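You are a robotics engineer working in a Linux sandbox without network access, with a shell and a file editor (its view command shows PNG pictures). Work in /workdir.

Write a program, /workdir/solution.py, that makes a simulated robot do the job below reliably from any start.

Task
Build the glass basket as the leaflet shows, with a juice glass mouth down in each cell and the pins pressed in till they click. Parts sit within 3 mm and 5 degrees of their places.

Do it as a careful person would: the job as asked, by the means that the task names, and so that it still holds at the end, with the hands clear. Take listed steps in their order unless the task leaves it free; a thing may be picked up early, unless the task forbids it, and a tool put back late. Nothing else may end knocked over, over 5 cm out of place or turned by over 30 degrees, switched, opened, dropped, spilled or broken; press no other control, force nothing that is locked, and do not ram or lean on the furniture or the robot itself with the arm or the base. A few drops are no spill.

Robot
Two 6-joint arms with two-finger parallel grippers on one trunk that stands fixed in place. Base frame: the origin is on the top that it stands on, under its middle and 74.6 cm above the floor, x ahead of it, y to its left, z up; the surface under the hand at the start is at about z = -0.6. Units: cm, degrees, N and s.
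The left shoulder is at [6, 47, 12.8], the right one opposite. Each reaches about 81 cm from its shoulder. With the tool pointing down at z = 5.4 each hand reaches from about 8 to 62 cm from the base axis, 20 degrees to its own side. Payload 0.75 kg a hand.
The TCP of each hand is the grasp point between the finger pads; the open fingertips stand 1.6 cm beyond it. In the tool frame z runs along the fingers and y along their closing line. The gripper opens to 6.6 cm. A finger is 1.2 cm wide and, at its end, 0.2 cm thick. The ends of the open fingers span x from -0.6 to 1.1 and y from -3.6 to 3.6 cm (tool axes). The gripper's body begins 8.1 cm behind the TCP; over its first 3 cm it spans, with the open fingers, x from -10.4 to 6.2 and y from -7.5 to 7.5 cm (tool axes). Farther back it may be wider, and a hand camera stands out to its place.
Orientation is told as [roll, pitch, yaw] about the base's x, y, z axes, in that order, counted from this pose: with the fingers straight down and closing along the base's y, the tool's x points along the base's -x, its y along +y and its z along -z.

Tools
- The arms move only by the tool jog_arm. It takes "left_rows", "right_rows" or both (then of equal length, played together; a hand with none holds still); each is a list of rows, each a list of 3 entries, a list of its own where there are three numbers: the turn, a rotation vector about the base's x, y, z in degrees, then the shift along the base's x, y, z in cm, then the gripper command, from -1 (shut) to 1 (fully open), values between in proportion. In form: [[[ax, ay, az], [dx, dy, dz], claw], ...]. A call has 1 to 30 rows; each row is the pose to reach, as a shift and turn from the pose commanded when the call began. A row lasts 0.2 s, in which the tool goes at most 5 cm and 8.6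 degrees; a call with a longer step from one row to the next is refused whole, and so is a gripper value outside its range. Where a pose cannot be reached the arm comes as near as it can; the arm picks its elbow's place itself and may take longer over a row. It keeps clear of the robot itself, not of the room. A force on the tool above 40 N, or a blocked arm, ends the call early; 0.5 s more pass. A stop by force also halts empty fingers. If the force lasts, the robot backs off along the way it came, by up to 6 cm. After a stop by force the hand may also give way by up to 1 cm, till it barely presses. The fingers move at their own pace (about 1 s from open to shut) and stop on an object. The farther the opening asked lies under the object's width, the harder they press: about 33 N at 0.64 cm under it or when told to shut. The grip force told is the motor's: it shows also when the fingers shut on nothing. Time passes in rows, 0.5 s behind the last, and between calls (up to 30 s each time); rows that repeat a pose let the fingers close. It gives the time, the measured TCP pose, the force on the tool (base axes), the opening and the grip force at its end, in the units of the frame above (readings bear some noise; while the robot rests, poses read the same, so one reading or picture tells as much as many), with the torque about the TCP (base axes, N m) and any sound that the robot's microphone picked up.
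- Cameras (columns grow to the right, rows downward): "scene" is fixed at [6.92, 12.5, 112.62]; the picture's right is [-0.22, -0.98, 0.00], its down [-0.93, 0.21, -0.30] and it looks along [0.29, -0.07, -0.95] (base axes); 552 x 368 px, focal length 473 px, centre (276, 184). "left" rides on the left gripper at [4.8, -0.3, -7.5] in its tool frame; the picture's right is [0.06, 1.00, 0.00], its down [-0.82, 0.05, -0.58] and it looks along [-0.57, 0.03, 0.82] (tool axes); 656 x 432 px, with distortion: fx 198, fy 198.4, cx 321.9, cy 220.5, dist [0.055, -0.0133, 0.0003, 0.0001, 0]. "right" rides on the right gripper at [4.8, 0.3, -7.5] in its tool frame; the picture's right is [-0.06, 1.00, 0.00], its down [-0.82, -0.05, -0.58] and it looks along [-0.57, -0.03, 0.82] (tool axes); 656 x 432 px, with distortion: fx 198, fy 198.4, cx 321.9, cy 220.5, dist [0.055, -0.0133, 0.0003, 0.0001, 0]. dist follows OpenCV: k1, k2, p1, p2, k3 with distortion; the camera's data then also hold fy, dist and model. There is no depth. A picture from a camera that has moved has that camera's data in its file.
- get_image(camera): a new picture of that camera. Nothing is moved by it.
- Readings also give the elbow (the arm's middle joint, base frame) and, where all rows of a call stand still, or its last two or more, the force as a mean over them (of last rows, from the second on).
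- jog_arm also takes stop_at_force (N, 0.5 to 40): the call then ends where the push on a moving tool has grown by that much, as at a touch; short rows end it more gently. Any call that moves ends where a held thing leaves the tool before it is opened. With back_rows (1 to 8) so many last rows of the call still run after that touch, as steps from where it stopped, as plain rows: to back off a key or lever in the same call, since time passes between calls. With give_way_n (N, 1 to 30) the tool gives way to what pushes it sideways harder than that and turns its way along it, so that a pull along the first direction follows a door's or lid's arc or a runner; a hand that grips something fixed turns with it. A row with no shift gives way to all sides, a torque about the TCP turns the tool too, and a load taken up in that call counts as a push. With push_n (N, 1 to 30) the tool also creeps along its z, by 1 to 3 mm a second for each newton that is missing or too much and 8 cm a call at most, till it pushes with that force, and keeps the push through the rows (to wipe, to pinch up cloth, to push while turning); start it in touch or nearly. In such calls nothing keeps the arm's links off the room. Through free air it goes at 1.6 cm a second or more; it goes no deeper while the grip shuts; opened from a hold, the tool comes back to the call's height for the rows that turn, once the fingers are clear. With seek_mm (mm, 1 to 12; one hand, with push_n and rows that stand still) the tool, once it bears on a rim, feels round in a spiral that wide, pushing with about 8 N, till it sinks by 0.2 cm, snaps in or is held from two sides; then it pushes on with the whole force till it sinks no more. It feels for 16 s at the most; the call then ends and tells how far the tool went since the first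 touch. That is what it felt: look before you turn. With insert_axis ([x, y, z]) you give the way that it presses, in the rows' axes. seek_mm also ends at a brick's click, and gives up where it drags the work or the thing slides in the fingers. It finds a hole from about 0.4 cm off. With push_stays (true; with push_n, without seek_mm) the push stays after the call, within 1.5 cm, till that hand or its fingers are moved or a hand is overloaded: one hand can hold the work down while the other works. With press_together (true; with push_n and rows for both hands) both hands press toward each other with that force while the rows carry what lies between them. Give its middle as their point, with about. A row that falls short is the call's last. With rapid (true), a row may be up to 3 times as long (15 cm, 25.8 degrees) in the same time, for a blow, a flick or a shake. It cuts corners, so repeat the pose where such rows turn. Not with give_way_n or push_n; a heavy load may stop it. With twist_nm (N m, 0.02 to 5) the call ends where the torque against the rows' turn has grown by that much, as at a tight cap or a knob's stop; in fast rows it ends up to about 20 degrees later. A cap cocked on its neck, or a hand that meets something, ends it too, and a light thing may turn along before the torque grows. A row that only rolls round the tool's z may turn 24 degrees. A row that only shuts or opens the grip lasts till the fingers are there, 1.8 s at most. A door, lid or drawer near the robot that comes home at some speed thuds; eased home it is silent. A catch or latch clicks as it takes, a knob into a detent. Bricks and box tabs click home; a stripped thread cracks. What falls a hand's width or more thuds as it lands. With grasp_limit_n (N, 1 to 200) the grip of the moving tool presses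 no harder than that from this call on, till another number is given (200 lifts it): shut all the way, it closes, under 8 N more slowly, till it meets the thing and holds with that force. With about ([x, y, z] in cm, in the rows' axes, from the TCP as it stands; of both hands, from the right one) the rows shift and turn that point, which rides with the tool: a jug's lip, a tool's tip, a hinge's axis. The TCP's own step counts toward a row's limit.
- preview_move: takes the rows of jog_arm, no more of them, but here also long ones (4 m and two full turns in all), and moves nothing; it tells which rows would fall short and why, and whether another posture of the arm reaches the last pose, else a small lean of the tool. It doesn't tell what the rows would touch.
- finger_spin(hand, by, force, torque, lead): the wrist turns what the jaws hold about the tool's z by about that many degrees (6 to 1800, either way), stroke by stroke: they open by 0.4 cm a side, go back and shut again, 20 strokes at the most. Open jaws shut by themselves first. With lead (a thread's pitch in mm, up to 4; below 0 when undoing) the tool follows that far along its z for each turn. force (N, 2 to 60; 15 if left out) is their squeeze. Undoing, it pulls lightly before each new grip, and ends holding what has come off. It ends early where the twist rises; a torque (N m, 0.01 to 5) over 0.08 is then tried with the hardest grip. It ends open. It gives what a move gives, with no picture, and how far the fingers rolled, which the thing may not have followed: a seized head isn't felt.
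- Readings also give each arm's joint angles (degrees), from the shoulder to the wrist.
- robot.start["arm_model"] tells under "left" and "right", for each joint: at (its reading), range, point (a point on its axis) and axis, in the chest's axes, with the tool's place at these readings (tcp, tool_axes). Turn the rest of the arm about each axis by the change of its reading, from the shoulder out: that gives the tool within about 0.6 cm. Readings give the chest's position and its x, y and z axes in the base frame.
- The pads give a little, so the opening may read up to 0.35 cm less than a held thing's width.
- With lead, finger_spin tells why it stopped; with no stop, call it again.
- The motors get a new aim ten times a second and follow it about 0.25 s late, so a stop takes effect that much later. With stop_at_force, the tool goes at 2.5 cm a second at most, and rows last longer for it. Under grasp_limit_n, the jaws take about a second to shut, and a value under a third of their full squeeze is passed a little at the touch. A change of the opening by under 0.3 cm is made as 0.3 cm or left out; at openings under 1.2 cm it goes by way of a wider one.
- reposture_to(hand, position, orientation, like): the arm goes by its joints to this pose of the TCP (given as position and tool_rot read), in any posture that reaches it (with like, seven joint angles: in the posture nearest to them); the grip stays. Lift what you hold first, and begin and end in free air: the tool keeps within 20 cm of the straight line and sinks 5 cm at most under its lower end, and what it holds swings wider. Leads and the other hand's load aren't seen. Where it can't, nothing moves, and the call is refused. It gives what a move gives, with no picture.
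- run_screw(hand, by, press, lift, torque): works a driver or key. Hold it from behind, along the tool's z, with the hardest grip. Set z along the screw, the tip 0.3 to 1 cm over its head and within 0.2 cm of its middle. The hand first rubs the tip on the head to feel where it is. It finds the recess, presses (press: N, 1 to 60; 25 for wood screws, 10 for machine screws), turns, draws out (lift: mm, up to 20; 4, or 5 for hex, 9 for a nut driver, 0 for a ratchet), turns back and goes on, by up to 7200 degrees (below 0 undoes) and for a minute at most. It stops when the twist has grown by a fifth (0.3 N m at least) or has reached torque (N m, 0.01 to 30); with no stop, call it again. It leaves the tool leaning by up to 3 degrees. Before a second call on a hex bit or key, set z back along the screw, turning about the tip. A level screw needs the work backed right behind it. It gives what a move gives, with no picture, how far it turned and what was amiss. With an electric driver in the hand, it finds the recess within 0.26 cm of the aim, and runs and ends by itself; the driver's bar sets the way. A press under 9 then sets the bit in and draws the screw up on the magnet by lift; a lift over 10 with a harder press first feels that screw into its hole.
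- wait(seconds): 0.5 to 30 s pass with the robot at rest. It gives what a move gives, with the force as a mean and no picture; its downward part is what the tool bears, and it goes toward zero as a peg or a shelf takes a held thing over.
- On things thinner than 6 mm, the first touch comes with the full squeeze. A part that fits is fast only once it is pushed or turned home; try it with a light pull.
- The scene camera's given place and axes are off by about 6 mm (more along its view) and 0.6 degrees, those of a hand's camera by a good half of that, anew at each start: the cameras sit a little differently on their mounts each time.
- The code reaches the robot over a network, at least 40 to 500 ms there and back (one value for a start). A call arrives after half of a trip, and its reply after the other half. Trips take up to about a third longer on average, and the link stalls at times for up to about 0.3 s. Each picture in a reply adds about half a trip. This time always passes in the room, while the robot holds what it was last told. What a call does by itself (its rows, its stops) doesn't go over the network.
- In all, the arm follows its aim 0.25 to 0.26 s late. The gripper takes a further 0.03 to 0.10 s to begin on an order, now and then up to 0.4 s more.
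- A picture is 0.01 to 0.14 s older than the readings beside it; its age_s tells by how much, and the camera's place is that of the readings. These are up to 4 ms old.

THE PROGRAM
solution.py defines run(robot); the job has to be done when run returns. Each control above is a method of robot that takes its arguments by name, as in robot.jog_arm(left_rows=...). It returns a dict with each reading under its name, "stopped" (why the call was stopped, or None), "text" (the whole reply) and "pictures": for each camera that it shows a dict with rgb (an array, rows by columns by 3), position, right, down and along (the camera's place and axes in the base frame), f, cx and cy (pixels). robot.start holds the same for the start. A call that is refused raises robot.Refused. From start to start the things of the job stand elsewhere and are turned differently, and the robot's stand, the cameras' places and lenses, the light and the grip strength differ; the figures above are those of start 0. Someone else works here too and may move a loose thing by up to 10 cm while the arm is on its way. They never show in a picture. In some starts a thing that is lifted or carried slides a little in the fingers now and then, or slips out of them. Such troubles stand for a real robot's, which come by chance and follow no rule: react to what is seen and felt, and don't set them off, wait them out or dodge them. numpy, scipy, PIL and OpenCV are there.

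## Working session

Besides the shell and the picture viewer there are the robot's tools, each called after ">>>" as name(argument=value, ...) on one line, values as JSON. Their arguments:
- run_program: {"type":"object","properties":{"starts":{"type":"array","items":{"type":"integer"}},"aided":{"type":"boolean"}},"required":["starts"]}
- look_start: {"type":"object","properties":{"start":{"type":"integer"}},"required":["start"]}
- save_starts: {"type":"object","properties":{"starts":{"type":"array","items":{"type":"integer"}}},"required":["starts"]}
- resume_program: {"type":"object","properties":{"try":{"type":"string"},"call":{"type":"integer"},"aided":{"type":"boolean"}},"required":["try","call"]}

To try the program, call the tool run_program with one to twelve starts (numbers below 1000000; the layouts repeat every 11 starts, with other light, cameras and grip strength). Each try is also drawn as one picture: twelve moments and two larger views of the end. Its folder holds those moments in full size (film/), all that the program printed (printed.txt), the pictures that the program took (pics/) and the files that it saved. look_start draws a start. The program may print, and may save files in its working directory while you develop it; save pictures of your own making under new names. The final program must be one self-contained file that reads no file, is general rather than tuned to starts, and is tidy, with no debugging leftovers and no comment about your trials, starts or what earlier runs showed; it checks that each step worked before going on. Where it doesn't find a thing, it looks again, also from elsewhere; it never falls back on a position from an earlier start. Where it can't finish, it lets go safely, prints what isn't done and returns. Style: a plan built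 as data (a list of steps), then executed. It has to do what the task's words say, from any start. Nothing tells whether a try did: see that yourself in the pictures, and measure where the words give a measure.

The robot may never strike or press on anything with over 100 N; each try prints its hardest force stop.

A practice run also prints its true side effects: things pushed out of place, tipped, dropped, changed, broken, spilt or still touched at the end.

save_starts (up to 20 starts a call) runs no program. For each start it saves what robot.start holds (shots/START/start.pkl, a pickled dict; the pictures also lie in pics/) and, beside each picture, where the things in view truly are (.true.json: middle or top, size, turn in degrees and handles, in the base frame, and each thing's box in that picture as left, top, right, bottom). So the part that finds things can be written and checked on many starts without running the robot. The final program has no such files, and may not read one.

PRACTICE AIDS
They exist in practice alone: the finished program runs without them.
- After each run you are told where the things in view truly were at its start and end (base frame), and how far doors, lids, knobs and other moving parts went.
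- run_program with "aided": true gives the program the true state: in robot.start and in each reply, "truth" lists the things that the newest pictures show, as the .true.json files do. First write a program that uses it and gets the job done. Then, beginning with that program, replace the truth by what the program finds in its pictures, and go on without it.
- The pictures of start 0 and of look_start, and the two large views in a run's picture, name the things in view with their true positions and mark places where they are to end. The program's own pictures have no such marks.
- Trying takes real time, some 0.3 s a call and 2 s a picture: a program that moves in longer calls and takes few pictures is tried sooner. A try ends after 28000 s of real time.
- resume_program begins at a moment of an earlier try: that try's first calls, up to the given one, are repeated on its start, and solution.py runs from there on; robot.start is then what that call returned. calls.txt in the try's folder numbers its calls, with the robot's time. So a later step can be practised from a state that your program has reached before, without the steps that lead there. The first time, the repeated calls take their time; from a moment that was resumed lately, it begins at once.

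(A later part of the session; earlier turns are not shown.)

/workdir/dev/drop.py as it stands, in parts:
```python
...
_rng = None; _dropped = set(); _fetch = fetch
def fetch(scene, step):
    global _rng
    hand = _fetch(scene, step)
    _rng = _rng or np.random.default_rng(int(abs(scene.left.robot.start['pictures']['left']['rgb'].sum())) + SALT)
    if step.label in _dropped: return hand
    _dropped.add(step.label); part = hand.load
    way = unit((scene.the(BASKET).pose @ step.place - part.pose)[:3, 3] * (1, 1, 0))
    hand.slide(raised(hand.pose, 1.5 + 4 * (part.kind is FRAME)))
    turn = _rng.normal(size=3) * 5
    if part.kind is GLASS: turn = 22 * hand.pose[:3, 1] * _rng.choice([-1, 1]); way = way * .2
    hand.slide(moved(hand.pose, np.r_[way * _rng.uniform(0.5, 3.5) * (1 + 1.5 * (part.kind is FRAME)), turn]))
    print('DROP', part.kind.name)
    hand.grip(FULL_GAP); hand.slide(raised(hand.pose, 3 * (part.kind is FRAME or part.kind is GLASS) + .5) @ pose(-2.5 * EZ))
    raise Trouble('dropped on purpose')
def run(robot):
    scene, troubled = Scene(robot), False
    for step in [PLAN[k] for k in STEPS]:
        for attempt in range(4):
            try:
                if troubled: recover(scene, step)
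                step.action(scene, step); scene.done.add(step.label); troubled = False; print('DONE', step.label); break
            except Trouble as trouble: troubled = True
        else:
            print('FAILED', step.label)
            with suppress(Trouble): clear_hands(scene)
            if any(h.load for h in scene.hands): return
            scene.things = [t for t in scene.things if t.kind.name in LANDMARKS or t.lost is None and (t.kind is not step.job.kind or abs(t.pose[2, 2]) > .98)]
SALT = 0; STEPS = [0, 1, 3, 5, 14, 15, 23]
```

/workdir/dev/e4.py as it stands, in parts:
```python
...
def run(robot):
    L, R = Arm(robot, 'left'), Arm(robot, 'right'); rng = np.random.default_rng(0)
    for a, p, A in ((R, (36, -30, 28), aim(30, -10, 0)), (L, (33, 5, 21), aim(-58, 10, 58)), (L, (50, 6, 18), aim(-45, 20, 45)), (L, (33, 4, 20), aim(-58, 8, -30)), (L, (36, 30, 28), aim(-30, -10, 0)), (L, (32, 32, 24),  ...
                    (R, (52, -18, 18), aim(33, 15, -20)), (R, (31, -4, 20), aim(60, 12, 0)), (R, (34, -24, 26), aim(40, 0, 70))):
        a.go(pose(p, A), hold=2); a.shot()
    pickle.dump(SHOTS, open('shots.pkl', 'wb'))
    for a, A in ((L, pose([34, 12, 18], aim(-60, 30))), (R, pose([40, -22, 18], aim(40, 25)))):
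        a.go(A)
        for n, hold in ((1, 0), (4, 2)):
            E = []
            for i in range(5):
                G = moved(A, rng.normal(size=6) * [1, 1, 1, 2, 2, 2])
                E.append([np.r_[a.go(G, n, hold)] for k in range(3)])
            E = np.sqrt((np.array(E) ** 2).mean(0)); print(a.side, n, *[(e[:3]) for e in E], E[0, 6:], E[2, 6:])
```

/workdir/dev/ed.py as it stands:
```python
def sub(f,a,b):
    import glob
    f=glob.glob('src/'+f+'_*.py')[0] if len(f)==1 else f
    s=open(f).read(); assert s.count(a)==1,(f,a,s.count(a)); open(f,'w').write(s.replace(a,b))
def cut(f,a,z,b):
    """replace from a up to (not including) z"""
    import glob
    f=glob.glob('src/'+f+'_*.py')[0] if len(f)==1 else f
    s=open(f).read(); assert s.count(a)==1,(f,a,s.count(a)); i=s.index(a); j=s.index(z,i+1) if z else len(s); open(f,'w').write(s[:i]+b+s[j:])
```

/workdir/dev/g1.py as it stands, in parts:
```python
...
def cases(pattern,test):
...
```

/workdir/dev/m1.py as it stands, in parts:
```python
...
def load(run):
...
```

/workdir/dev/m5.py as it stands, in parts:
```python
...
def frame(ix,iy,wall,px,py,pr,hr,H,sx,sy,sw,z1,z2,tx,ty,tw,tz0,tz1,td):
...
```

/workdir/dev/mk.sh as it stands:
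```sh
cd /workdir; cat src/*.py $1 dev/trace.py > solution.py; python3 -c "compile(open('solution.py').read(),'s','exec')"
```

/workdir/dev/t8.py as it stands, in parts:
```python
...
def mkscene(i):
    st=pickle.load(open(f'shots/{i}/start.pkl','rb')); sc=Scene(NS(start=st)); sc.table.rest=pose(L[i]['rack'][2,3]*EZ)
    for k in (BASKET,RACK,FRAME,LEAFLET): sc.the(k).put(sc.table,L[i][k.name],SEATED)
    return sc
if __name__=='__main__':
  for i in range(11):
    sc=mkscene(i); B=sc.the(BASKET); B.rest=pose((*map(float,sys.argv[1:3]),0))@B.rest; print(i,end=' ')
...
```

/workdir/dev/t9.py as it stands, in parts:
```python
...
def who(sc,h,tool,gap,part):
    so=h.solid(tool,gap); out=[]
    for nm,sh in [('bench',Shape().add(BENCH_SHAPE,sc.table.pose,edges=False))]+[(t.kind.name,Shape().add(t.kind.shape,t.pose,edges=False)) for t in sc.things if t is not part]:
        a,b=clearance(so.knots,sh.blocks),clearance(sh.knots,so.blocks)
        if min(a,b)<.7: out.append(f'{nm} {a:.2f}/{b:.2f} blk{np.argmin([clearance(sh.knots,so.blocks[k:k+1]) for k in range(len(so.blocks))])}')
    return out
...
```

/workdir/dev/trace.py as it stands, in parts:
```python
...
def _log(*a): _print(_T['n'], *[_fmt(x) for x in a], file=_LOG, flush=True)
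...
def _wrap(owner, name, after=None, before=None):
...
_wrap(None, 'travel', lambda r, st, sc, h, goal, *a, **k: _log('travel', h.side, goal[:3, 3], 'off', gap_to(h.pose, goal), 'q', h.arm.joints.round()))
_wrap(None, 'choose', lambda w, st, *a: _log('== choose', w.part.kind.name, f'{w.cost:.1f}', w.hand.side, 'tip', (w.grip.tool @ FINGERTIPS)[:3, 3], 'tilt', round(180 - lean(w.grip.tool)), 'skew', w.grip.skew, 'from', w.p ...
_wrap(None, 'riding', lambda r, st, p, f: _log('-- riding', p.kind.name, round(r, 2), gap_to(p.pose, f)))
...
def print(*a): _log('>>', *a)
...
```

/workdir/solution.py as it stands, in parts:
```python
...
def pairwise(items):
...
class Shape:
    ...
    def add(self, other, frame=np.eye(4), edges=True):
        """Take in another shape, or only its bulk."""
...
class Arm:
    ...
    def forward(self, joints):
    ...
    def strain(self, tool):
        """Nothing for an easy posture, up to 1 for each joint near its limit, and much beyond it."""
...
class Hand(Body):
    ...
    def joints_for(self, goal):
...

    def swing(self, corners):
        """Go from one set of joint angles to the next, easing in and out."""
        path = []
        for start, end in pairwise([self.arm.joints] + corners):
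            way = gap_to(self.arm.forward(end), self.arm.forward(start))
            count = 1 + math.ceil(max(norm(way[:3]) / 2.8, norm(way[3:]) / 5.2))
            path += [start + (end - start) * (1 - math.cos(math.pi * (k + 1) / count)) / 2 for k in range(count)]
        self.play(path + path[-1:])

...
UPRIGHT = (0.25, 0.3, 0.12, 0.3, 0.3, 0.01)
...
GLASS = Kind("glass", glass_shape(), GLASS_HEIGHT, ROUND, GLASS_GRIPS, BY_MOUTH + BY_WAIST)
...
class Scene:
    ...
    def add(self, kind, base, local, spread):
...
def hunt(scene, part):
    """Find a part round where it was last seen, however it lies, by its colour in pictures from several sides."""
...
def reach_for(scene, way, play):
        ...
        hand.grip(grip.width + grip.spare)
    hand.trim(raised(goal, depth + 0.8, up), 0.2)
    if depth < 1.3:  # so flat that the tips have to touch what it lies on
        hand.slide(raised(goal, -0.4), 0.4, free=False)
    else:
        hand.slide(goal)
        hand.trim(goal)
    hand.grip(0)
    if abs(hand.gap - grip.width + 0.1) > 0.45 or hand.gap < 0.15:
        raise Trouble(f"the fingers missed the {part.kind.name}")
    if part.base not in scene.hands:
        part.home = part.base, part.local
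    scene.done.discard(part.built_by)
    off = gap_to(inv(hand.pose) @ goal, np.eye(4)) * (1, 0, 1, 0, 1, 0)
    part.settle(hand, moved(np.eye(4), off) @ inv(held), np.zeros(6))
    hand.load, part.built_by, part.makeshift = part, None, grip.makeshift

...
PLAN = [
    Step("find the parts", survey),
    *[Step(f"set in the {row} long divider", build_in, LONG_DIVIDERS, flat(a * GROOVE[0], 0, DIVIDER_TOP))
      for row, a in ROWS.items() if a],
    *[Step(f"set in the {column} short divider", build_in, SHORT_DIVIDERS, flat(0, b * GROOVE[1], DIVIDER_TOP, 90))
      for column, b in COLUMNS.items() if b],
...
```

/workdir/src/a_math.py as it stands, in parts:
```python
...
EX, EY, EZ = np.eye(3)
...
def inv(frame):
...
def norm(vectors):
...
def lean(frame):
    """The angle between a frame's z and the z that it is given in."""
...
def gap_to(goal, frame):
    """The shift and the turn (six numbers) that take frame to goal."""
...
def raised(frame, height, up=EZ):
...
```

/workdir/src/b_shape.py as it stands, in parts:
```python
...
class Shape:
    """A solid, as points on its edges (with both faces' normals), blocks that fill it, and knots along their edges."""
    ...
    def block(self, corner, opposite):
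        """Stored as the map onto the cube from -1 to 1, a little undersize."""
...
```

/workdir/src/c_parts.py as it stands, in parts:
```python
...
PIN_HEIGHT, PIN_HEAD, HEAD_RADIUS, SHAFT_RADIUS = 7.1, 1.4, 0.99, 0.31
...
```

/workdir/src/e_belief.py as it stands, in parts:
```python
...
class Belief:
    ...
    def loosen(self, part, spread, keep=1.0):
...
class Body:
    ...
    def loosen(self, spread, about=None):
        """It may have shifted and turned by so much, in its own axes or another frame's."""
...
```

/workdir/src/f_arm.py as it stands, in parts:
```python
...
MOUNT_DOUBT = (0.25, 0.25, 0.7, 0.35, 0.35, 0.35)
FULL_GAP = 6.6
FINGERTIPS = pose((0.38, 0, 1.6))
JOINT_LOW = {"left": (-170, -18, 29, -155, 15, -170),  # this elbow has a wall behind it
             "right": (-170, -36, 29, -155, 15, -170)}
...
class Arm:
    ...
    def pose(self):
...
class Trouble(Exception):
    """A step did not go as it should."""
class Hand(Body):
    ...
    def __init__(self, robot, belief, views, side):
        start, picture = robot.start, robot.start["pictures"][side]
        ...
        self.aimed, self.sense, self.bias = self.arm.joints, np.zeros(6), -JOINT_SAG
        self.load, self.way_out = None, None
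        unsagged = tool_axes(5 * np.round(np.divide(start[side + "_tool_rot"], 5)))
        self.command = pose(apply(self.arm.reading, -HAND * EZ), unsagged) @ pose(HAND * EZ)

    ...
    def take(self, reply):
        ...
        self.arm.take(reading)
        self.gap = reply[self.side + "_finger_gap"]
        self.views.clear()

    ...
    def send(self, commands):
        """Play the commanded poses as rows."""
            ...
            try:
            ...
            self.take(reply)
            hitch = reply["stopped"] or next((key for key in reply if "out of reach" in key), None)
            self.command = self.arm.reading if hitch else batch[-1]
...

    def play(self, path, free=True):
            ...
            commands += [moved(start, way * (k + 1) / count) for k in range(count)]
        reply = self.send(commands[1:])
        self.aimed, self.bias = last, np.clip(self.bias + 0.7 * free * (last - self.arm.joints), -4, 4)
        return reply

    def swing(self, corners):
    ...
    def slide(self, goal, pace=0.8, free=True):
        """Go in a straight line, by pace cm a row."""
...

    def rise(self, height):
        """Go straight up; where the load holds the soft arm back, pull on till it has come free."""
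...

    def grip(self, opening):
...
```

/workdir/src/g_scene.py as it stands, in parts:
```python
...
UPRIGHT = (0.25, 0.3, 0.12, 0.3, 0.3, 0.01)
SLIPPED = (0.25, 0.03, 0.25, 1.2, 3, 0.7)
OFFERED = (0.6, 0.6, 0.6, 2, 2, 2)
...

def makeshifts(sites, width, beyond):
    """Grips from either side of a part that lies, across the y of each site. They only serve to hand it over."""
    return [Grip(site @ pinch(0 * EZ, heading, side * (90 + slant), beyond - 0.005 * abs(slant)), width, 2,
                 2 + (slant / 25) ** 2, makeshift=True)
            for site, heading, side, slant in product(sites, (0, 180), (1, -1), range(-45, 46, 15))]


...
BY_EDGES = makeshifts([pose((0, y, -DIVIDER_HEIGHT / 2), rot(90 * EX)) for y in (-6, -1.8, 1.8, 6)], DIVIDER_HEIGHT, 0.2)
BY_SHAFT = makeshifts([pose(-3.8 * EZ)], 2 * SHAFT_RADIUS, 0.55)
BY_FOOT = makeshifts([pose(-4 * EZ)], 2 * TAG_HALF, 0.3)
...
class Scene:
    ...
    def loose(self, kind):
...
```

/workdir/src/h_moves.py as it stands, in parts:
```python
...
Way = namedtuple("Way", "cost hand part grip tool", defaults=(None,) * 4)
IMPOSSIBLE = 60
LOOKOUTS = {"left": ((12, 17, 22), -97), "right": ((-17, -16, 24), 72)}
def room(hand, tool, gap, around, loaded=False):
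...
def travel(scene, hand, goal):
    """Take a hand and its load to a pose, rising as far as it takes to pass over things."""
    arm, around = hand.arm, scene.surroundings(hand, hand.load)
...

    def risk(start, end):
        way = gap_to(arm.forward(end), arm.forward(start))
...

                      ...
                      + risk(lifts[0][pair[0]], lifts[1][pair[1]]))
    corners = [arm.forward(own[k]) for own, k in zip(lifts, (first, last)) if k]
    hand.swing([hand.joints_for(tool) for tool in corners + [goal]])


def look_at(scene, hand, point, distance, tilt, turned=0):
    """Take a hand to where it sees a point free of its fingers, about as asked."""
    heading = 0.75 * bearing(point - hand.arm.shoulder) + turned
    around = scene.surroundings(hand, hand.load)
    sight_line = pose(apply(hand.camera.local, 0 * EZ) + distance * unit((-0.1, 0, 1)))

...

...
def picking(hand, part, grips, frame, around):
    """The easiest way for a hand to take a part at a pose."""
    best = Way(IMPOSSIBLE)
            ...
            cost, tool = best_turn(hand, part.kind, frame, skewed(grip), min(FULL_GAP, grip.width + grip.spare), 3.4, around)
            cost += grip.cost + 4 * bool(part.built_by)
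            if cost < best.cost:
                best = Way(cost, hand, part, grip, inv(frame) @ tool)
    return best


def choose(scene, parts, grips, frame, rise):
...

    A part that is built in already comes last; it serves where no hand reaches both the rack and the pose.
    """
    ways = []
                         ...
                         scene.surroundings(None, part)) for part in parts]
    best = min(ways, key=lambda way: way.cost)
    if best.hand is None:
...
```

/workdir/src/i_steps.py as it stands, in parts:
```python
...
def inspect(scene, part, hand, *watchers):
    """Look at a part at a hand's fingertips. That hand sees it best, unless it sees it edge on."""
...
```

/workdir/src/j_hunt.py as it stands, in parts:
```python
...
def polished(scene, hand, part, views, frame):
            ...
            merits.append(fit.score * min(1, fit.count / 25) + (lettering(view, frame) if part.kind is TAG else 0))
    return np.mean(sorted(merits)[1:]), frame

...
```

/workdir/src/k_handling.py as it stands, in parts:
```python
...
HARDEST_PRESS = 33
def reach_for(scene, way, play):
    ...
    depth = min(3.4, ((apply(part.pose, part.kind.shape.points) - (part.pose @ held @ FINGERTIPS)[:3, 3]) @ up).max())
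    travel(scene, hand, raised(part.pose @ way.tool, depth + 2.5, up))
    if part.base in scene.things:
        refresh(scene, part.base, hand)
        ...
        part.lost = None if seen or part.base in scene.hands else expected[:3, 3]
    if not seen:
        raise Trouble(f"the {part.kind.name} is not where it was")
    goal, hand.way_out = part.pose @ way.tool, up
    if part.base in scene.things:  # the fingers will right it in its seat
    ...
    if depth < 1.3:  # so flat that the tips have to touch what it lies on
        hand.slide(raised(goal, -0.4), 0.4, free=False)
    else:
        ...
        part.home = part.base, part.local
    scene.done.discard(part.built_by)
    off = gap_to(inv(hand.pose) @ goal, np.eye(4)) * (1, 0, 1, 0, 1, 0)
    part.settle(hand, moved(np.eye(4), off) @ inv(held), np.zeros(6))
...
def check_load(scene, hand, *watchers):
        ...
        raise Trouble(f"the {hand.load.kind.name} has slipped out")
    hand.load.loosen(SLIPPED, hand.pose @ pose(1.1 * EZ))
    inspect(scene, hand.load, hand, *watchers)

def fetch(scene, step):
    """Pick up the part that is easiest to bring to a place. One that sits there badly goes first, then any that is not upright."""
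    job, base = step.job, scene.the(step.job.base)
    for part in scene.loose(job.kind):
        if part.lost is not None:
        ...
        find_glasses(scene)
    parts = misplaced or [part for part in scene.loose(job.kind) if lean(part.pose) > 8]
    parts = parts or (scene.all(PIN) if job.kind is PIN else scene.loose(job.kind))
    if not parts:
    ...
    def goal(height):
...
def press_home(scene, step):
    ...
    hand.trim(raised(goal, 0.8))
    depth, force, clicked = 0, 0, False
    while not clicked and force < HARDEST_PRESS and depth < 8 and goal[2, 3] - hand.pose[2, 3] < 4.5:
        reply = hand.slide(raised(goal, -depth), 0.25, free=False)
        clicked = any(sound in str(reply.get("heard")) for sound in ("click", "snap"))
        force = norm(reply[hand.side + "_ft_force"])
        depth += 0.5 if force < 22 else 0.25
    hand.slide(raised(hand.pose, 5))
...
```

View /workdir/v/a.png

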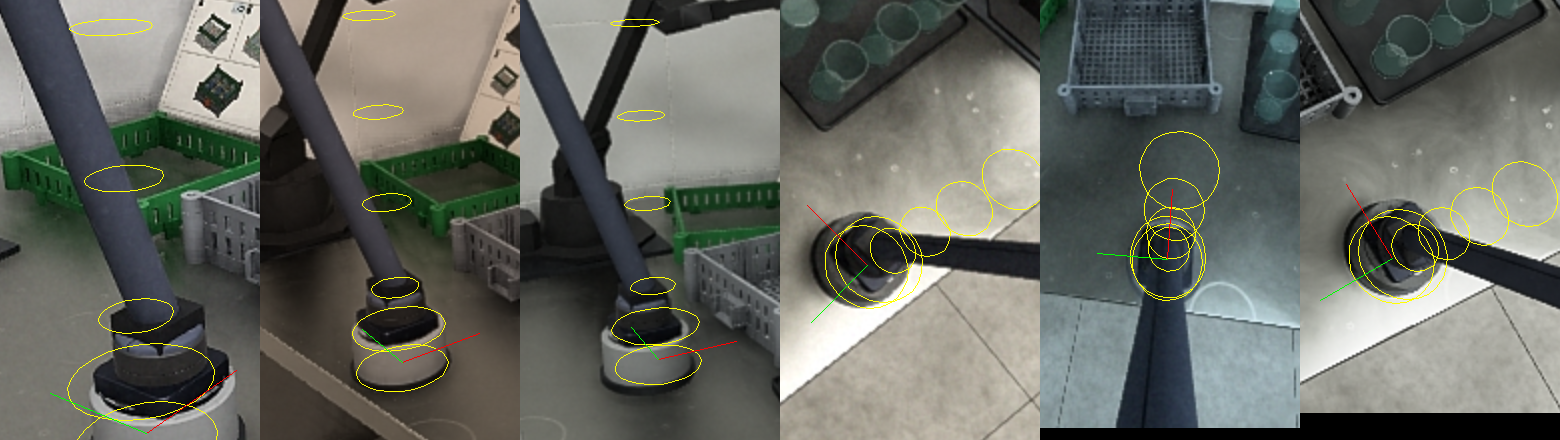

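```bash
cd /workdir
cat > /tmp/e2.py <<'E'
import sys; sys.path.insert(0,'dev')
from ed import *
cut('c','BENCH_SHAPE',None,'''BENCH_SHAPE = (Shape().block((-10, -70, -5), (85, 70, -0.1))  # the table top, and the robot's trunk on it
               .block((-5.5, -5.5, 0), (5.5, 5.5, 6)).block((-8, -3.5, 6), (3.5, 3.5, 13)).block((-20, -3.5, 13), (1, 3.5, 50)))
''')
sub('f','''FULL_GAP = 6.6
''','''FULL_GAP = 6.6
TOUCH = 8.5  # the least upward force that is not just the joints' friction
''')
sub('f','''        self.load, self.way_out = None, None
''','''        self.load, self.way_out, self.force, self.misses = None, None, np.zeros(3), []
''')
sub('f','''        self.gap = reply[self.side + "_finger_gap"]
        self.views''','''        self.gap, self.force = reply[self.side + "_finger_gap"], reply[self.side + "_ft_force"]
        self.views''')
sub('f','''if "out of reach" in key), None)''','''if "out of reach" in key or "leant on" in key), None)''')
sub('f','''        reply = self.send(commands[1:])
''','''        reply = self.send(commands[1:])
        if free and self.force[2] > TOUCH:
            raise Trouble(f"the {self.side} hand has met something")
''')
sub('f','''    def rise(self''','''    def touch_down(self, goal):
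        """Sink in small steps, till the fingertips bear on something or are a little past the goal."""
        for height in np.arange(self.pose[2, 3] - goal[2, 3] - 0.6, -0.7, -0.3):
            self.slide(raised(goal, height), 0.3, free=False)
            if self.force[2] > TOUCH:
                break

    def rise(self''')
sub('k','hand.slide(raised(goal, -0.4), 0.4, free=False)','hand.touch_down(goal)')
sub('k','''    travel(scene, hand, raised(part.pose @ way.tool, depth + 2.5, up))
''','''    hand.misses.append(part.pose @ way.tool)
    travel(scene, hand, raised(part.pose @ way.tool, depth + 2.5, up))
''')
sub('k','''    if not seen:
''','''    if not seen:
        hand.misses.pop()
''')
sub('k','''    scene.done.discard(part.built_by)
''','''    hand.misses.clear()
    scene.done.discard(part.built_by)
''')
sub('k','''    depth, force, clicked = 0, 0, False
    while not clicked and force < HARDEST_PRESS''','''    depth, clicked = 0, False
    while not clicked and norm(hand.force) < HARDEST_PRESS''')
sub('k','''        force = norm(reply[hand.side + "_ft_force"])
        depth += 0.5 if force < 22 else 0.25''','''        depth += 0.5 if norm(hand.force) < 22 else 0.25''')
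sub('h','''    """The easiest way for a hand to take a part at a pose."""''','''    """The easiest way for a hand to take a part at a pose, rather not one that has just failed."""''')
sub('h','''            cost += grip.cost + 4 * bool(part.built_by)
            if cost < best.cost:
                best = Way(cost, hand, part, grip, inv(frame) @ tool)
''','''            cost += grip.cost + 4 * bool(part.built_by)
            if cost < best.cost:
                cost += sum(2 * (norm(gap_to(tool, miss) / (2, 2, 2, 25, 25, 25)) < 1) for miss in hand.misses)
                best = min(best, Way(cost, hand, part, grip, inv(frame) @ tool), key=lambda way: way.cost)
''')
sub('h','IMPOSSIBLE = 60','IMPOSSIBLE = 20')
sub('h','''    A part that is built in already comes last; it serves where no hand reaches both the rack and the pose.
''','''    A part that has fallen comes first. One that is built in already comes last; it serves where no hand
    reaches both the rack and the pose.
''')
cut('h','    best = min(ways, key',None,'''    ways = [way for way in ways if way.hand]
    if not ways:
        raise Trouble(f"no hand can bring a {parts[0].kind.name} to its place")
    return min(ways, key=lambda way: way.cost - 8 * (lean(way.part.pose) > 8))
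''')
sub('k','''One that sits there badly goes first, then any that is not upright."""''','''One that sits there badly goes first."""''')
sub('k','''    parts = misplaced or [part for part in scene.loose(job.kind) if lean(part.pose) > 8]
    parts = parts or (scene''','''    parts = misplaced or (scene''')
sub('j','return np.mean(sorted(merits)[1:]), frame','return np.mean(sorted(merits)[1:]) + 0.02 * frame[2, 2], frame')
sub('g','''def makeshifts(sites, width, beyond):''','''def makeshifts(sites, width, beyond, steepest=45):''')
sub('g','range(-45, 46, 15))]','range(-45, steepest + 1, 15))]')
sub('g','2 + (slant / 25) ** 2, makeshift','2 + (1.8 * slant / steepest) ** 2, makeshift')
sub('g','makeshifts([pose(-3.8 * EZ)], 2 * SHAFT_RADIUS, 0.55)','makeshifts([pose(-depth * EZ) for depth in (3.8, 5.4)], 2 * SHAFT_RADIUS, 0.55, 90)')
cut('k','    hand.load.loosen(SLIPPED','\n\n\ndef fetch','''    for looseness in (1, 3):
        hand.load.loosen(looseness * SLIPPED, hand.pose @ pose(1.1 * EZ))
        if inspect(scene, hand.load, hand, *watchers):
            break''')
sub('g','SLIPPED = (0.25, 0.03, 0.25, 1.2, 3, 0.7)','SLIPPED = np.array([0.25, 0.03, 0.25, 1.2, 3, 0.7])')
E
python3 /tmp/e2.py; python3 - <<'E'
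import pickle,numpy as np
L=pickle.load(open('dev/lay2.pkl','rb')); L[11]={k:v.copy() for k,v in L[4].items()}
for v in L[4].values(): v[0,3]+=10
pickle.dump(L,open('dev/lay2.pkl','wb'))
E
sed -i 's/for i in range(11):/for i in range(12):/; s|shots/{i}/|shots/{i%11}/|' dev/t8.py; python3 dev/t8.py 0 0; for k in 'long divider' 'short divider' frame glass pin tag; do python3 - "$k" <<'E'
import sys; sys.path.insert(0,'dev')
from g1 import *
C=list(cases('015*',lambda e:e['kind']==sys.argv[1] and e['prior'][2,3]>11.5+3.5*(e['kind']=='pin')))
s=np.array([e['score'] for d,e in C]); print(sys.argv[1],len(C),sum(not e['ok'] for d,e in C),np.percentile(s,[0,5,50]))
E
done
```

```text
0 | sh 1.7r t30 s0 | sh 2.3r t38 s-3 
1 | sh 1.5l t46 s3 | pi 2.3r t67 s0 
2 | lo 3.9l t30 s9 | sh 1.7r t30 s0 
3 | sh 1.7l t38 s3 
4 | sh 1.7l t30 s6 | sh 3.5l t38 s9 | pi 2.6r t67 s0 
5 | sh 1.5r t30 s0 | sh 2.1l t38 s3 
6 | sh 1.5l t30 s3 | sh 2.2l t38 s6 
7 | sh 3.7l t30 s9 | sh 1.8r t38 s0 
8 
9 | sh 2.0l t30 s6 | sh 2.0r t38 s-3 | pi 1.8r t60 s0 
10 | sh 3.5l t38 s9 
11 
long divider 32 0 [0.77 0.78 0.87]
short divider 37 0 [0.68 0.74 0.86]
frame 16 0 [0.74 0.74 0.81]
glass 264 3 [0.31 0.51 0.75]
pin 321 81 [0.   0.   0.81]
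tag 10 0 [0.55 0.59 0.85]
```

```bash
cd /workdir && python3 dev/show.py 017_start0 2 2 132:170,120,500,330 142:170,180,500,390 162:170,180,500,390 173:170,180,500,390
```

```text
Traceback (most recent call last):
  File "/workdir/dev/show.py", line 21, in <module>
    v=viewof(d,E[-1]); im=draw(v,[(modelof(e),E[-1]['camera']@inv(e['camera'])@e['pose']) for e in E],sc)
                                   ~~~~~~~^^^
  File "/workdir/dev/show.py", line 11, in modelof
    if 'blocks' in e: return sh.add(NS(blocks=e['blocks']),inv(e['prior']),edges=False)
                             ~~~~~~^^^^^^^^^^^^^^^^^^^^^^^^^^^^^^^^^^^^^^^^^^^^^^^^^^^^
  File "src/b_shape.py", line 25, in add
    self.knots = np.vstack([self.knots, apply(frame, other.knots)])
                                                     ^^^^^^^^^^^
AttributeError: 'types.SimpleNamespace' object has no attribute 'knots'
```

View /workdir/v/a.png

```text
The path /workdir/v/a.png does not exist. Please provide a valid path.
```

```bash
cd /workdir && sed -i "s/NS(blocks=e\['blocks'\])/NS(blocks=e['blocks'],knots=np.zeros((0,3)))/" dev/show.py && python3 dev/show.py 017_start0 2 2 132:170,120,500,330 142:170,180,500,390 162:170,180,500,390 173:170,180,500,390
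```

```text
(no output)
```

View /workdir/v/a.png

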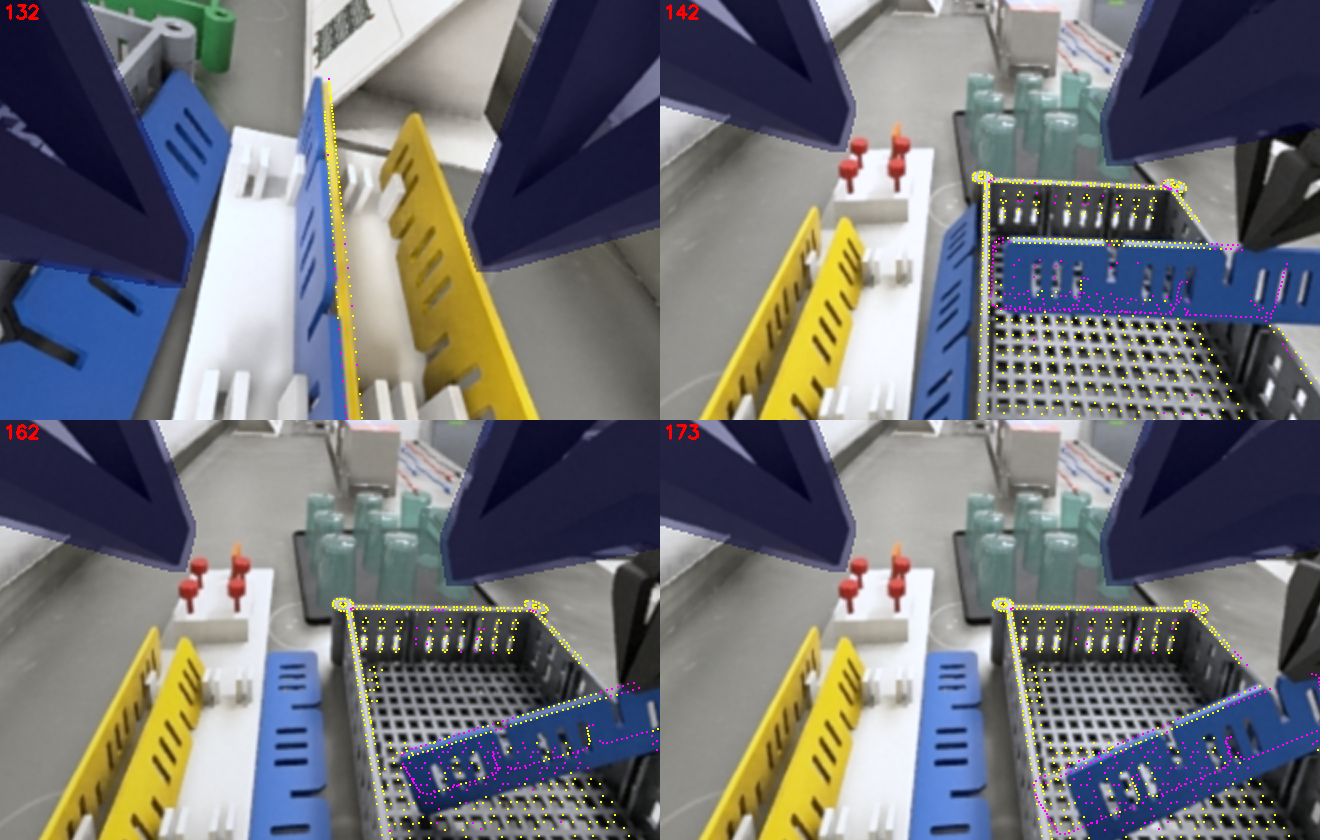

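```bash
cd /workdir && cat runs/015_*/log.txt | awk '$2=="grip" && $4=="0" && $5>0.1 && $5<1 {print $5}' | sort | uniq -c | tr '\n' ' '; cat > /tmp/e3.py <<'E'
import sys; sys.path.insert(0,'dev')
from ed import *
sub('k','if abs(hand.gap - grip.width + 0.1) > 0.45 or hand.gap < 0.15:','if not max(0.15, grip.width - 0.55) < hand.gap < min(1.5 * grip.width, grip.width + 0.35):')
cut('h','    def risk(start','    lifts =','''    def rooms(start, end):
        """How much room there is, every 2 cm along a leg."""
        way = gap_to(arm.forward(end), arm.forward(start))
        path = np.linspace(start, end, 2 + int(norm(way[:3]) / 2 + norm(way[3:]) / 12))[1:]
        return np.array([room(hand, arm.forward(joints), hand.gap, around, True) for joints in path])

    def risk(start, end):
        return 0 if start is end else np.sum(1 + arm.strain(arm.forward(end)) + 20 * np.maximum(2 - rooms(start, end), 0) ** 3)

''')
cut('h','    corners = [arm.forward(own[k])','\n\n\ndef look_at','''    corners = [own[k] for own, k in zip(lifts, (first, last)) if k] + ends[1:]
    tightest = min(rooms(*leg).min() for leg in pairwise(ends[:1] + corners))
    hand.swing([hand.joints_for(arm.forward(joints)) for joints in corners], 1 if tightest > 0.8 else 0.3)''')
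sub('h','rising as far as it takes to pass over things."""','rising as far as it takes to pass over things; slowly where it is tight."""')
sub('f','def swing(self, corners):','def swing(self, corners, pace):')
sub('f','norm(way[3:]) / 5.2))','norm(way[3:]) / 5.2) / pace)')
sub('i','''            break
''','''            break
    if not scene.loose(GLASS):  # none stands, so the next one has to be lying
        fallen = scene.add(GLASS, scene.table, pose(middle), UPRIGHT)
        fallen.lost = middle
        hunt(scene, fallen)
''')
sub('dev/trace.py',"_wrap(None, 'choose'","_wrap(Hand, 'swing', None, lambda h, c, pace: pace < 1 and _log('** slow'))\n_wrap(None, 'choose'")
sub('dev/drop.py','if step.label in _dropped: return hand','if step.label in _dropped or not any(step is PLAN[k] for k in DROPS): return hand')
sub('dev/drop.py',"turn = 22 * hand.pose[:3, 1] * _rng.choice([-1, 1]); way = way * .2","turn = 40 * hand.pose[:3, 1] * np.sign(hand.pose[:3, 1] @ np.cross(hand.pose[:3, 3] - hand.arm.shoulder, EZ)); way = way * .2")
sub('dev/drop.py','SALT = 0; STEPS = [0, 1, 3, 5, 14, 15, 23]','SALT = 1; STEPS = [0, 1, 2, 3, 4, 5, 14, 15, 16, 17, 23]; DROPS = [2, 3, 5, 15, 16, 17, 23]')
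sub('dev/drop.py','range(4):','range(5):')
E
python3 /tmp/e3.py; sh dev/mk.sh dev/drop.py; python3 -m pyflakes solution.py 2>&1 | head -5; sed -n '/^def travel/,/^def look_at/p' src/h_moves.py | tail -12
```

```text
      1 0.27       6 0.29       8 0.3       6 0.31       2 0.32       6 0.34       3 0.37       2 0.38       1 0.41       3 0.44       1 0.45       3 0.46       1 0.48 
python3.13: No module named pyflakes
    lifts = [[arm.inverse(raised(tool, height), EASY_REACH) if height else end for height in (0, 4, 8, 13)]
             for tool, end in zip((hand.pose, goal), ends)]
    risks = [[risk(end, lift) for lift in own] for own, end in zip(lifts, ends)]
    first, last = min(product(range(4), repeat=2), key=lambda pair: risks[0][pair[0]] + risks[1][pair[1]]
                      + risk(lifts[0][pair[0]], lifts[1][pair[1]]))
    corners = [own[k] for own, k in zip(lifts, (first, last)) if k] + ends[1:]
    tightest = min(rooms(*leg).min() for leg in pairwise(ends[:1] + corners))
    hand.swing([hand.joints_for(arm.forward(joints)) for joints in corners], 1 if tightest > 0.8 else 0.3)


def look_at(scene, hand, point, distance, tilt, turned=0):
```

>>> run_program(starts=[15,4,6,9])

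```text
start 15: the program ran to its end; ended at 1376 s after 607 calls; force stops 0; side effects: none; picture: runs/019_start15/film.png
truly, at the start (base frame, cm): 
truly, at the end (base frame, cm): glass basket middle [24.5, 7.2, 2.5], turned -84.0 degrees; long divider middle [28.2, 7.5, 2.4], turned -84.0 degrees; short divider middle [24.4, 11.0, 2.4], turned 6.0 degrees; long divider middle [21.5, 6.9, 2.4], turned -84.0 degrees; short divider middle [25.2, 3.4, 2.4], turned -174.0 degrees; juice glass middle [17.6, -17.0, 2.1], turned 5.0 degrees; juice glass middle [30.9, 15.5, 4.2], turned -36.0 degrees; juice glass middle [12.1, -32.3, 4.1], turned 82.0 degrees; juice glass middle [23.1, -16.7, 4.1], turned 81.0 degrees; juice glass middle [21.8, -25.2, 4.1], turned 82.0 degrees; juice glass middle [20.5, -33.6, 4.1], turned 82.0 degrees; juice glass middle [31.3, -18.2, 4.1], turned 77.0 degrees; juice glass middle [30.2, -26.4, 4.1], turned 82.0 degrees; juice glass middle [29.0, -34.8, 4.1], turned 82.0 degrees; basket extender middle [24.9, 7.2, 7.7], turned -84.0 degrees; basket tag middle [13.1, 5.9, 3.5], turned 97.0 degrees
built 10 / 25 troubles 11 556 dropped on purpose

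start 4: the program ran to its end; ended at 1858 s after 936 calls; force stops 0; side effects: none; picture: runs/019_start4/film.png
truly, at the start (base frame, cm): 
truly, at the end (base frame, cm): glass basket middle [34.3, 7.1, 3.2], turned -86.0 degrees; long divider middle [38.0, 7.3, 3.1], turned -86.0 degrees; short divider middle [34.9, 3.3, 3.1], turned -176.0 degrees; long divider middle [31.3, 6.9, 3.1], turned -86.0 degrees; short divider middle [34.4, 10.9, 3.1], turned 4.0 degrees; juice glass middle [27.8, -17.4, 2.7], turned 7.0 degrees; juice glass middle [23.4, -24.4, 4.8], turned 82.0 degrees; juice glass middle [40.6, 15.2, 4.9], turned -75.0 degrees; juice glass middle [33.0, -17.2, 4.8], turned 82.0 degrees; juice glass middle [31.8, -25.7, 4.8], turned 82.0 degrees; juice glass middle [30.5, -34.1, 4.8], turned 82.0 degrees; juice glass middle [41.4, -18.5, 4.8], turned 82.0 degrees; juice glass middle [40.2, -26.9, 4.8], turned 82.0 degrees; juice glass middle [38.9, -35.3, 4.8], turned 82.0 degrees; basket extender middle [34.7, 7.1, 8.4], turned -86.0 degrees; basket tag middle [22.9, 6.4, 4.2], turned 94.0 degrees
built 9 / 25 troubles 16 877 dropped on purpose

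start 6: the program ran to its end; ended at 1783 s after 799 calls; force stops 0; side effects: gr tag is still touched; picture: runs/019_start6/film.png
truly, at the start (base frame, cm): 
truly, at the end (base frame, cm): glass basket middle [31.5, 2.5, 3.4], turned -83.0 degrees; long divider middle [35.2, 3.0, 3.3], turned -82.0 degrees; short divider middle [31.4, 6.3, 3.3], turned -172.0 degrees; long divider middle [28.6, 2.0, 3.3], turned -83.0 degrees; short divider middle [32.4, -1.3, 3.3], turned 8.0 degrees; juice glass middle [26.1, -21.3, 5.0], turned 93.0 degrees; juice glass middle [27.1, -31.0, 2.9], turned 117.0 degrees; juice glass middle [37.1, 10.8, 5.1], turned -87.0 degrees; juice glass middle [34.5, -20.9, 5.0], turned 93.0 degrees; juice glass middle [34.9, -29.4, 5.0], turned 93.0 degrees; juice glass middle [35.3, -37.9, 5.0], turned 93.0 degrees; juice glass middle [43.0, -20.6, 5.0], turned 93.0 degrees; juice glass middle [43.4, -29.1, 5.0], turned 93.0 degrees; juice glass middle [43.8, -37.5, 5.0], turned 93.0 degrees; basket extender middle [32.0, 2.5, 8.6], turned -83.0 degrees; basket tag middle [44.6, 18.9, 26.4], turned 174.0 degrees
built 8 / 25 troubles 19 796 the left hand has met something

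start 9: the program ran to its end; ended at 1226 s after 641 calls; force stops 0; side effects: none; picture: runs/019_start9/film.png
truly, at the start (base frame, cm): 
truly, at the end (base frame, cm): glass basket middle [33.1, 6.3, 2.5], turned -99.0 degrees; long divider middle [36.8, 5.8, 2.4], turned -99.0 degrees; short divider middle [34.1, 10.1, 2.4], turned -9.0 degrees; long divider middle [30.1, 6.7, 2.4], turned -99.0 degrees; short divider middle [33.0, 2.4, 2.4], turned 171.0 degrees; juice glass middle [21.3, -15.2, 2.1], turned 7.0 degrees; juice glass middle [41.3, 12.9, 4.2], turned -64.0 degrees; juice glass middle [16.1, -30.7, 4.1], turned 84.0 degrees; juice glass middle [26.3, -14.7, 4.1], turned 84.0 degrees; juice glass middle [25.4, -23.1, 4.1], turned 84.0 degrees; juice glass middle [24.5, -31.6, 4.1], turned 84.0 degrees; juice glass middle [34.7, -15.6, 4.1], turned 84.0 degrees; juice glass middle [33.8, -24.0, 4.1], turned 84.0 degrees; juice glass middle [33.0, -32.5, 4.1], turned 84.0 degrees; basket extender middle [33.4, 6.3, 7.7], turned -99.0 degrees; basket tag middle [21.8, 8.1, 3.5], turned -99.0 degrees
built 11 / 25 troubles 9 577 dropped on purpose
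```

```bash
cd /workdir && cat > dev/d.sh <<'E'
# drop-run digest: sh dev/d.sh RUN [from]
awk -v a=${2:-0} '$1>=a' runs/$1/log.txt | grep -E '>>|== choose|== handover|\?\?|!!|\*\*' | grep -v -E 'on purpose|DONE find' | sed -E 's/(hunted [a-z ]*\[[0-9.]*) [^]]*\]/\1]/; s/ x \[[^]]*\]$//; s/>> |== |\?\? TROUBLE //; s/ divider//; s/ skew 0//; s/DONE .*/DONE/; s/from .*//; s/right/R/; s/left/L/; s/the //g' | cut -c1-110 | tr '\n' ';' | sed 's/DONE;/DONE\n/g; s/FAILED[^;]*;/FAILED\n/g'; echo
E
for s in 15 4 6 9; do echo "--- $s"; sh dev/d.sh 019_start$s; tail -1 runs/019_start$s/log.txt | grep -o 'cpu.*'; done
```

```text
--- 15
16 choose long 0.1 L tip [0 0 -2.6] tilt 20 ;50 DONE
50 choose long 0.1 L tip [0 0 -2.6] tilt 20 ;59 DROP long;78 hunted long [.79] at [43.8 4.99 5.08] z [.37 -.02 .93];78 choose long 1.5 L tip [0 -1.2 -2.1] tilt 10 skew 6 ;112 DONE
112 choose short 0.3 L tip [0 .6 -2.64] tilt 20 ;123 DROP short;142 hunted short [.94] at [43.8 5.87 5.38] z [-0 -0 1];142 choose short 0.3 L tip [0 .6 -2.64] tilt 20 ;176 DONE
176 choose short 0.3 L tip [0 -1.2 -2.52] tilt 20 ;208 DONE
216 choose glass 0.0 R tip [0 0 -6.6] tilt 180 ;226 DROP glass;242 hunted glass [.84] at [17 -12.8 2.02] z [-.05 1 -.02];244 choose glass 0.0 R tip [0 0 -6.6] tilt 180 ;253 handover 0.0 L tilt 10 [42.9 2.64 24.7] [.04 1 -.05];290 DONE
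290 choose frame 0.2 L tip [0 11.6 -2.6] tilt 0 ;312 DONE
312 choose pin 0.0 R tip [.34 0 -1.43] tilt 25 ;323 DROP pin;342 hunted pin [.9] at [45.7 -14.8 4.09] z [-.35 -.93 .15];342 choose pin 0.0 R tip [.34 0 -1.43] tilt 25 ;367 DONE
367 choose pin 0.0 R tip [.34 0 -1.43] tilt 25 ;376 DROP pin;395 hunted pin [.56] at [31.6 -13.5 1.23] z [-.83 .55 .07];395 choose pin 2.6 R tip [-.46 0 -5.28] tilt 105 ;395 ** slow;403 R hand has met something;404 !! {'R hand out of reach, approached as far as arm can': "row 1 (row 1: arm can't take that pose ;404 R hand out of reach, approached as far as arm can;411 choose pin 3.0 R tip [.55 -0 -5.4] tilt 90 ;419 R hand has met something;426 choose pin 2.8 R tip [-.46 0 -3.68] tilt 105 ;426 ** slow;438 R hand has met something;438 FAILED
441 ** slow;450 choose pin 1.1 L tip [.64 0 -1.18] tilt 53 ;466 DROP pin;487 hunted pin [.93] at [46.7 -13.9 4.34] z [-.49 -.85 .2];487 choose pin 2.6 R tip [-.35 0 -5.6] tilt 60 ;506 handover 1.0 L tilt 15 [33.6 -2.9 24] [-.31 .51 .8];515 ** slow;537 DONE
537 choose tag 0.2 R tip [.21 0 -1.87] tilt 15 ;554 DROP tag;573 hunted tag [1.05] at [41.6 -20.6 5.21] z [-.01 -0 1];573 choose tag 1.0 R tip [.07 0 -1.9] tilt 5 ;607 DONE

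cpu 216.36491623700002
--- 4
16 choose long 0.3 L tip [0 -1.2 -2.52] tilt 20 ;53 DONE
53 choose long 0.8 L tip [0 -1.2 -2.31] tilt 30 skew 3 ;62 DROP long;81 hunted long [.87] at [50.5 4.51 5.9] z [-.02 0 1];81 choose long 0.5 L tip [0 -1.2 -2.52] tilt 30 ;92 ** slow;118 DONE
118 choose short 1.9 L tip [0 -4.7 -2.06] tilt 30 skew 3 ;118 ** slow;131 DROP short;150 hunted short [.85] at [59.1 6.23 3.22] z [1 -.07 -.02];150 choose short 13.5 L tip [-.04 -1.78 -2.8] tilt 90 ;150 ** slow;155 L hand has met something;163 choose short 14.1 L tip [-.04 -1.78 -2.8] tilt 90 ;163 ** slow;167 L hand has met something;174 choose short 14.5 L tip [.04 1.78 -2.8] tilt 90 ;174 ** slow;181 L hand has met something;189 choose short 6.5 L tip [0 -4.7 -1.43] tilt 30 skew 12 ;189 ** slow;239 DONE
239 choose short 5.6 L tip [-.02 -1.78 -2.8] tilt 90 ;252 handover 1.6 R tilt 10 [41.9 -3.57 26] [.02 -1 -0];252 ** slow;440 short does not go into its place;490 short does not sit R;497 choose short 0.3 R tip [0 -1.2 -2.52] tilt 20 ;528 DONE
536 choose glass 0.0 R tip [0 0 -6.6] tilt 180 ;547 DROP glass;563 hunted glass [.76] at [27.7 -13.1 2.89] z [-.03 1 -.03];565 choose glass 0.0 R tip [0 0 -6.6] tilt 180 ;574 handover 0.0 L tilt 10 [42.6 2.94 24.7] [.02 1 -.04];611 DONE
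611 choose frame 0.1 L tip [0 11.6 -2.6] tilt 10 ;632 DONE
632 choose pin 0.0 R tip [.34 0 -1.43] tilt 25 ;642 DROP pin;661 hunted pin [.81] at [57.6 -5.48 1.4] z [.96 .28 .09];661 choose pin 0.0 R tip [.34 0 -1.43] tilt 25 ;701 DONE
701 choose pin 0.0 R tip [.34 0 -1.43] tilt 25 ;711 DROP pin;730 hunted pin [.93] at [45.6 -6.32 1] z [.98 .14 .16];730 choose pin 0.0 R tip [.34 0 -1.43] tilt 25 ;759 DONE
759 choose pin 4.0 L tip [.34 0 -1.43] tilt 25 ;760 ** slow;774 DROP pin;798 pin is not to be found;818 pin is not to be found;838 pin is not to be found;858 pin is not to be found;858 FAILED
865 choose tag 0.2 R tip [.21 0 -1.87] tilt 15 ;875 DROP tag;894 hunted tag [1.08] at [44.8 -22.9 1.54] z [-.83 -.55 .1];894 choose tag 2.6 R tip [.22 -0 -3.94] tilt 105 ;906 handover 1.2 L tilt 5 [42.1 3.72 26.3] [-.44 .53 .72];936 DONE

cpu 329.060726959
--- 6
16 choose long 0.2 L tip [0 -1.2 -2.52] tilt 20 ;48 DONE
48 choose long 0.7 L tip [0 -1.2 -2.31] tilt 30 skew 3 ;57 DROP long;76 hunted long [.93] at [51.2 2.88 6.33] z [-.01 -0 1];76 choose long 0.2 L tip [0 0 -2.6] tilt 30 ;113 DONE
113 choose short 1.4 L tip [0 -1.2 -2.31] tilt 30 skew 3 ;123 DROP short;142 hunted short [.96] at [52.7 1.7 7.59] z [-.43 -.19 .88];142 choose short 0.3 R tip [0 -1.2 -2.52] tilt 20 ;175 DONE
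175 choose short 2.1 L tip [0 -1.2 -2.1] tilt 38 skew 6 ;208 DONE
214 choose glass 0.0 R tip [0 0 -6.6] tilt 180 ;225 DROP glass;241 hunted glass [.73] at [30.3 -27.9 3.05] z [.73 .69 -.04];243 choose glass 0.0 R tip [0 0 -6.6] tilt 180 ;254 handover 0.0 L tilt 10 [42.2 3.34 24.6] [.01 1 -.04];289 DONE
289 choose frame 0.4 L tip [0 11.6 -2.6] tilt 0 ;310 DONE
310 choose pin 0.0 R tip [.34 0 -1.43] tilt 25 ;321 DROP pin;340 hunted pin [.8] at [45.1 -6.11 1.25] z [.18 -.97 .16];340 choose pin 0.0 R tip [.34 0 -1.43] tilt 25 ;369 DONE
369 choose pin 0.0 R tip [.34 0 -1.43] tilt 25 ;380 DROP pin;407 pin is not to be found;430 pin is not to be found;453 pin is not to be found;476 pin is not to be found;476 FAILED
483 choose pin 1.0 R tip [.64 0 -1.18] tilt 53 ;498 DROP pin;518 rack is not to be seen;534 rack is not to be seen;550 rack is not to be seen;566 rack is not to be seen;566 FAILED
573 choose tag 0.2 R tip [.21 0 -1.87] tilt 15 ;582 DROP tag;601 hunted tag [1.07] at [56.1 -24.1 3.33] z [.89 .12 .44];601 choose tag 3.4 R tip [.22 0 -4.06] tilt 75 ;610 handover 0.3 L tilt 5 [41.8 3.19 26.1] [-.01 1 -0];610 ** slow;624 ** slow;642 frame is not where it was;644 ** slow;726 L hand has met something;729 ** slow;747 L hand has met something;750 ** slow;796 L hand has met something;796 FAILED

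cpu 330.632499578
--- 9
18 choose long 0.3 L tip [0 -1.2 -2.52] tilt 20 ;52 DONE
52 choose long 0.9 L tip [0 -1.2 -2.31] tilt 30 skew 3 ;62 DROP long;81 hunted long [.95] at [48.2 4.52 5.32] z [-0 -0 1];81 choose long 0.8 L tip [0 0 -2.39] tilt 30 skew 3 ;91 ** slow;116 DONE
116 choose short 2.0 L tip [0 -4.7 -2.06] tilt 30 skew 3 ;116 ** slow;130 DROP short;149 hunted short [1] at [51.5 3.31 7.09] z [-.04 -.2 .98];149 choose short 1.8 L tip [0 -4.7 -2.27] tilt 46 ;182 DONE
182 choose short 1.9 R tip [0 -7 -2.11] tilt 38 ;215 DONE
219 choose glass 0.0 R tip [0 0 -6.6] tilt 180 ;227 DROP glass;243 hunted glass [.74] at [20.5 -11 2.1] z [-.08 1 -.02];245 choose glass 0.0 R tip [0 0 -6.6] tilt 180 ;254 handover 0.0 L tilt 10 [42.9 2.76 24.6] [.02 1 -.03];291 DONE
291 choose frame 0.1 L tip [0 11.6 -2.6] tilt 10 ;312 DONE
312 choose pin 0.0 R tip [.34 0 -1.43] tilt 25 ;324 DROP pin;343 hunted pin [.93] at [63.8 -5.29 .06] z [-.83 -.53 .15];343 choose pin 0.0 R tip [.34 0 -1.43] tilt 25 ;369 DONE
369 choose pin 0.0 R tip [.34 0 -1.43] tilt 25 ;379 DROP pin;398 hunted pin [.58] at [40.5 -19.5 .06] z [.89 .29 -.34];398 choose pin 2.0 R tip [-.55 0 -3.8] tilt 90 ;405 R hand has met something;412 choose pin 3.5 R tip [-.55 0 -3.8] tilt 90 ;412 ** slow;421 R hand has met something;424 ** slow;430 choose pin 3.7 R tip [-.46 0 -3.92] tilt 75 ;430 ** slow;439 ** slow;444 handover 0.9 L tilt 15 [33.9 -2.82 22.8] [-.36 .59 .72];455 ** slow;477 DONE
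477 choose pin 1.6 R tip [.69 0 -1.1] tilt 60 ;477 ** slow;495 DROP pin;516 hunted pin [.8] at [59.9 -14.1 -.18] z [.7 .71 -.06];516 choose pin 10.2 R tip [-.46 0 -3.68] tilt 105 ;530 handover 0.0 L tilt 25 [41.2 4.14 25.6] [-.02 1 -.01];564 DONE
564 choose tag 0.6 R tip [.21 0 -1.87] tilt 15 ;575 DROP tag;594 hunted tag [1.12] at [50.3 -31.6 -1.11] z [0 -.01 -1];594 choose tag 5.0 R tip [.13 -0 -3.92] tilt 120 ;606 handover 1.1 L tilt 15 [41.8 3.41 25.9] [-.62 .78 -0];618 ** slow;641 DONE

cpu 225.908010311
```

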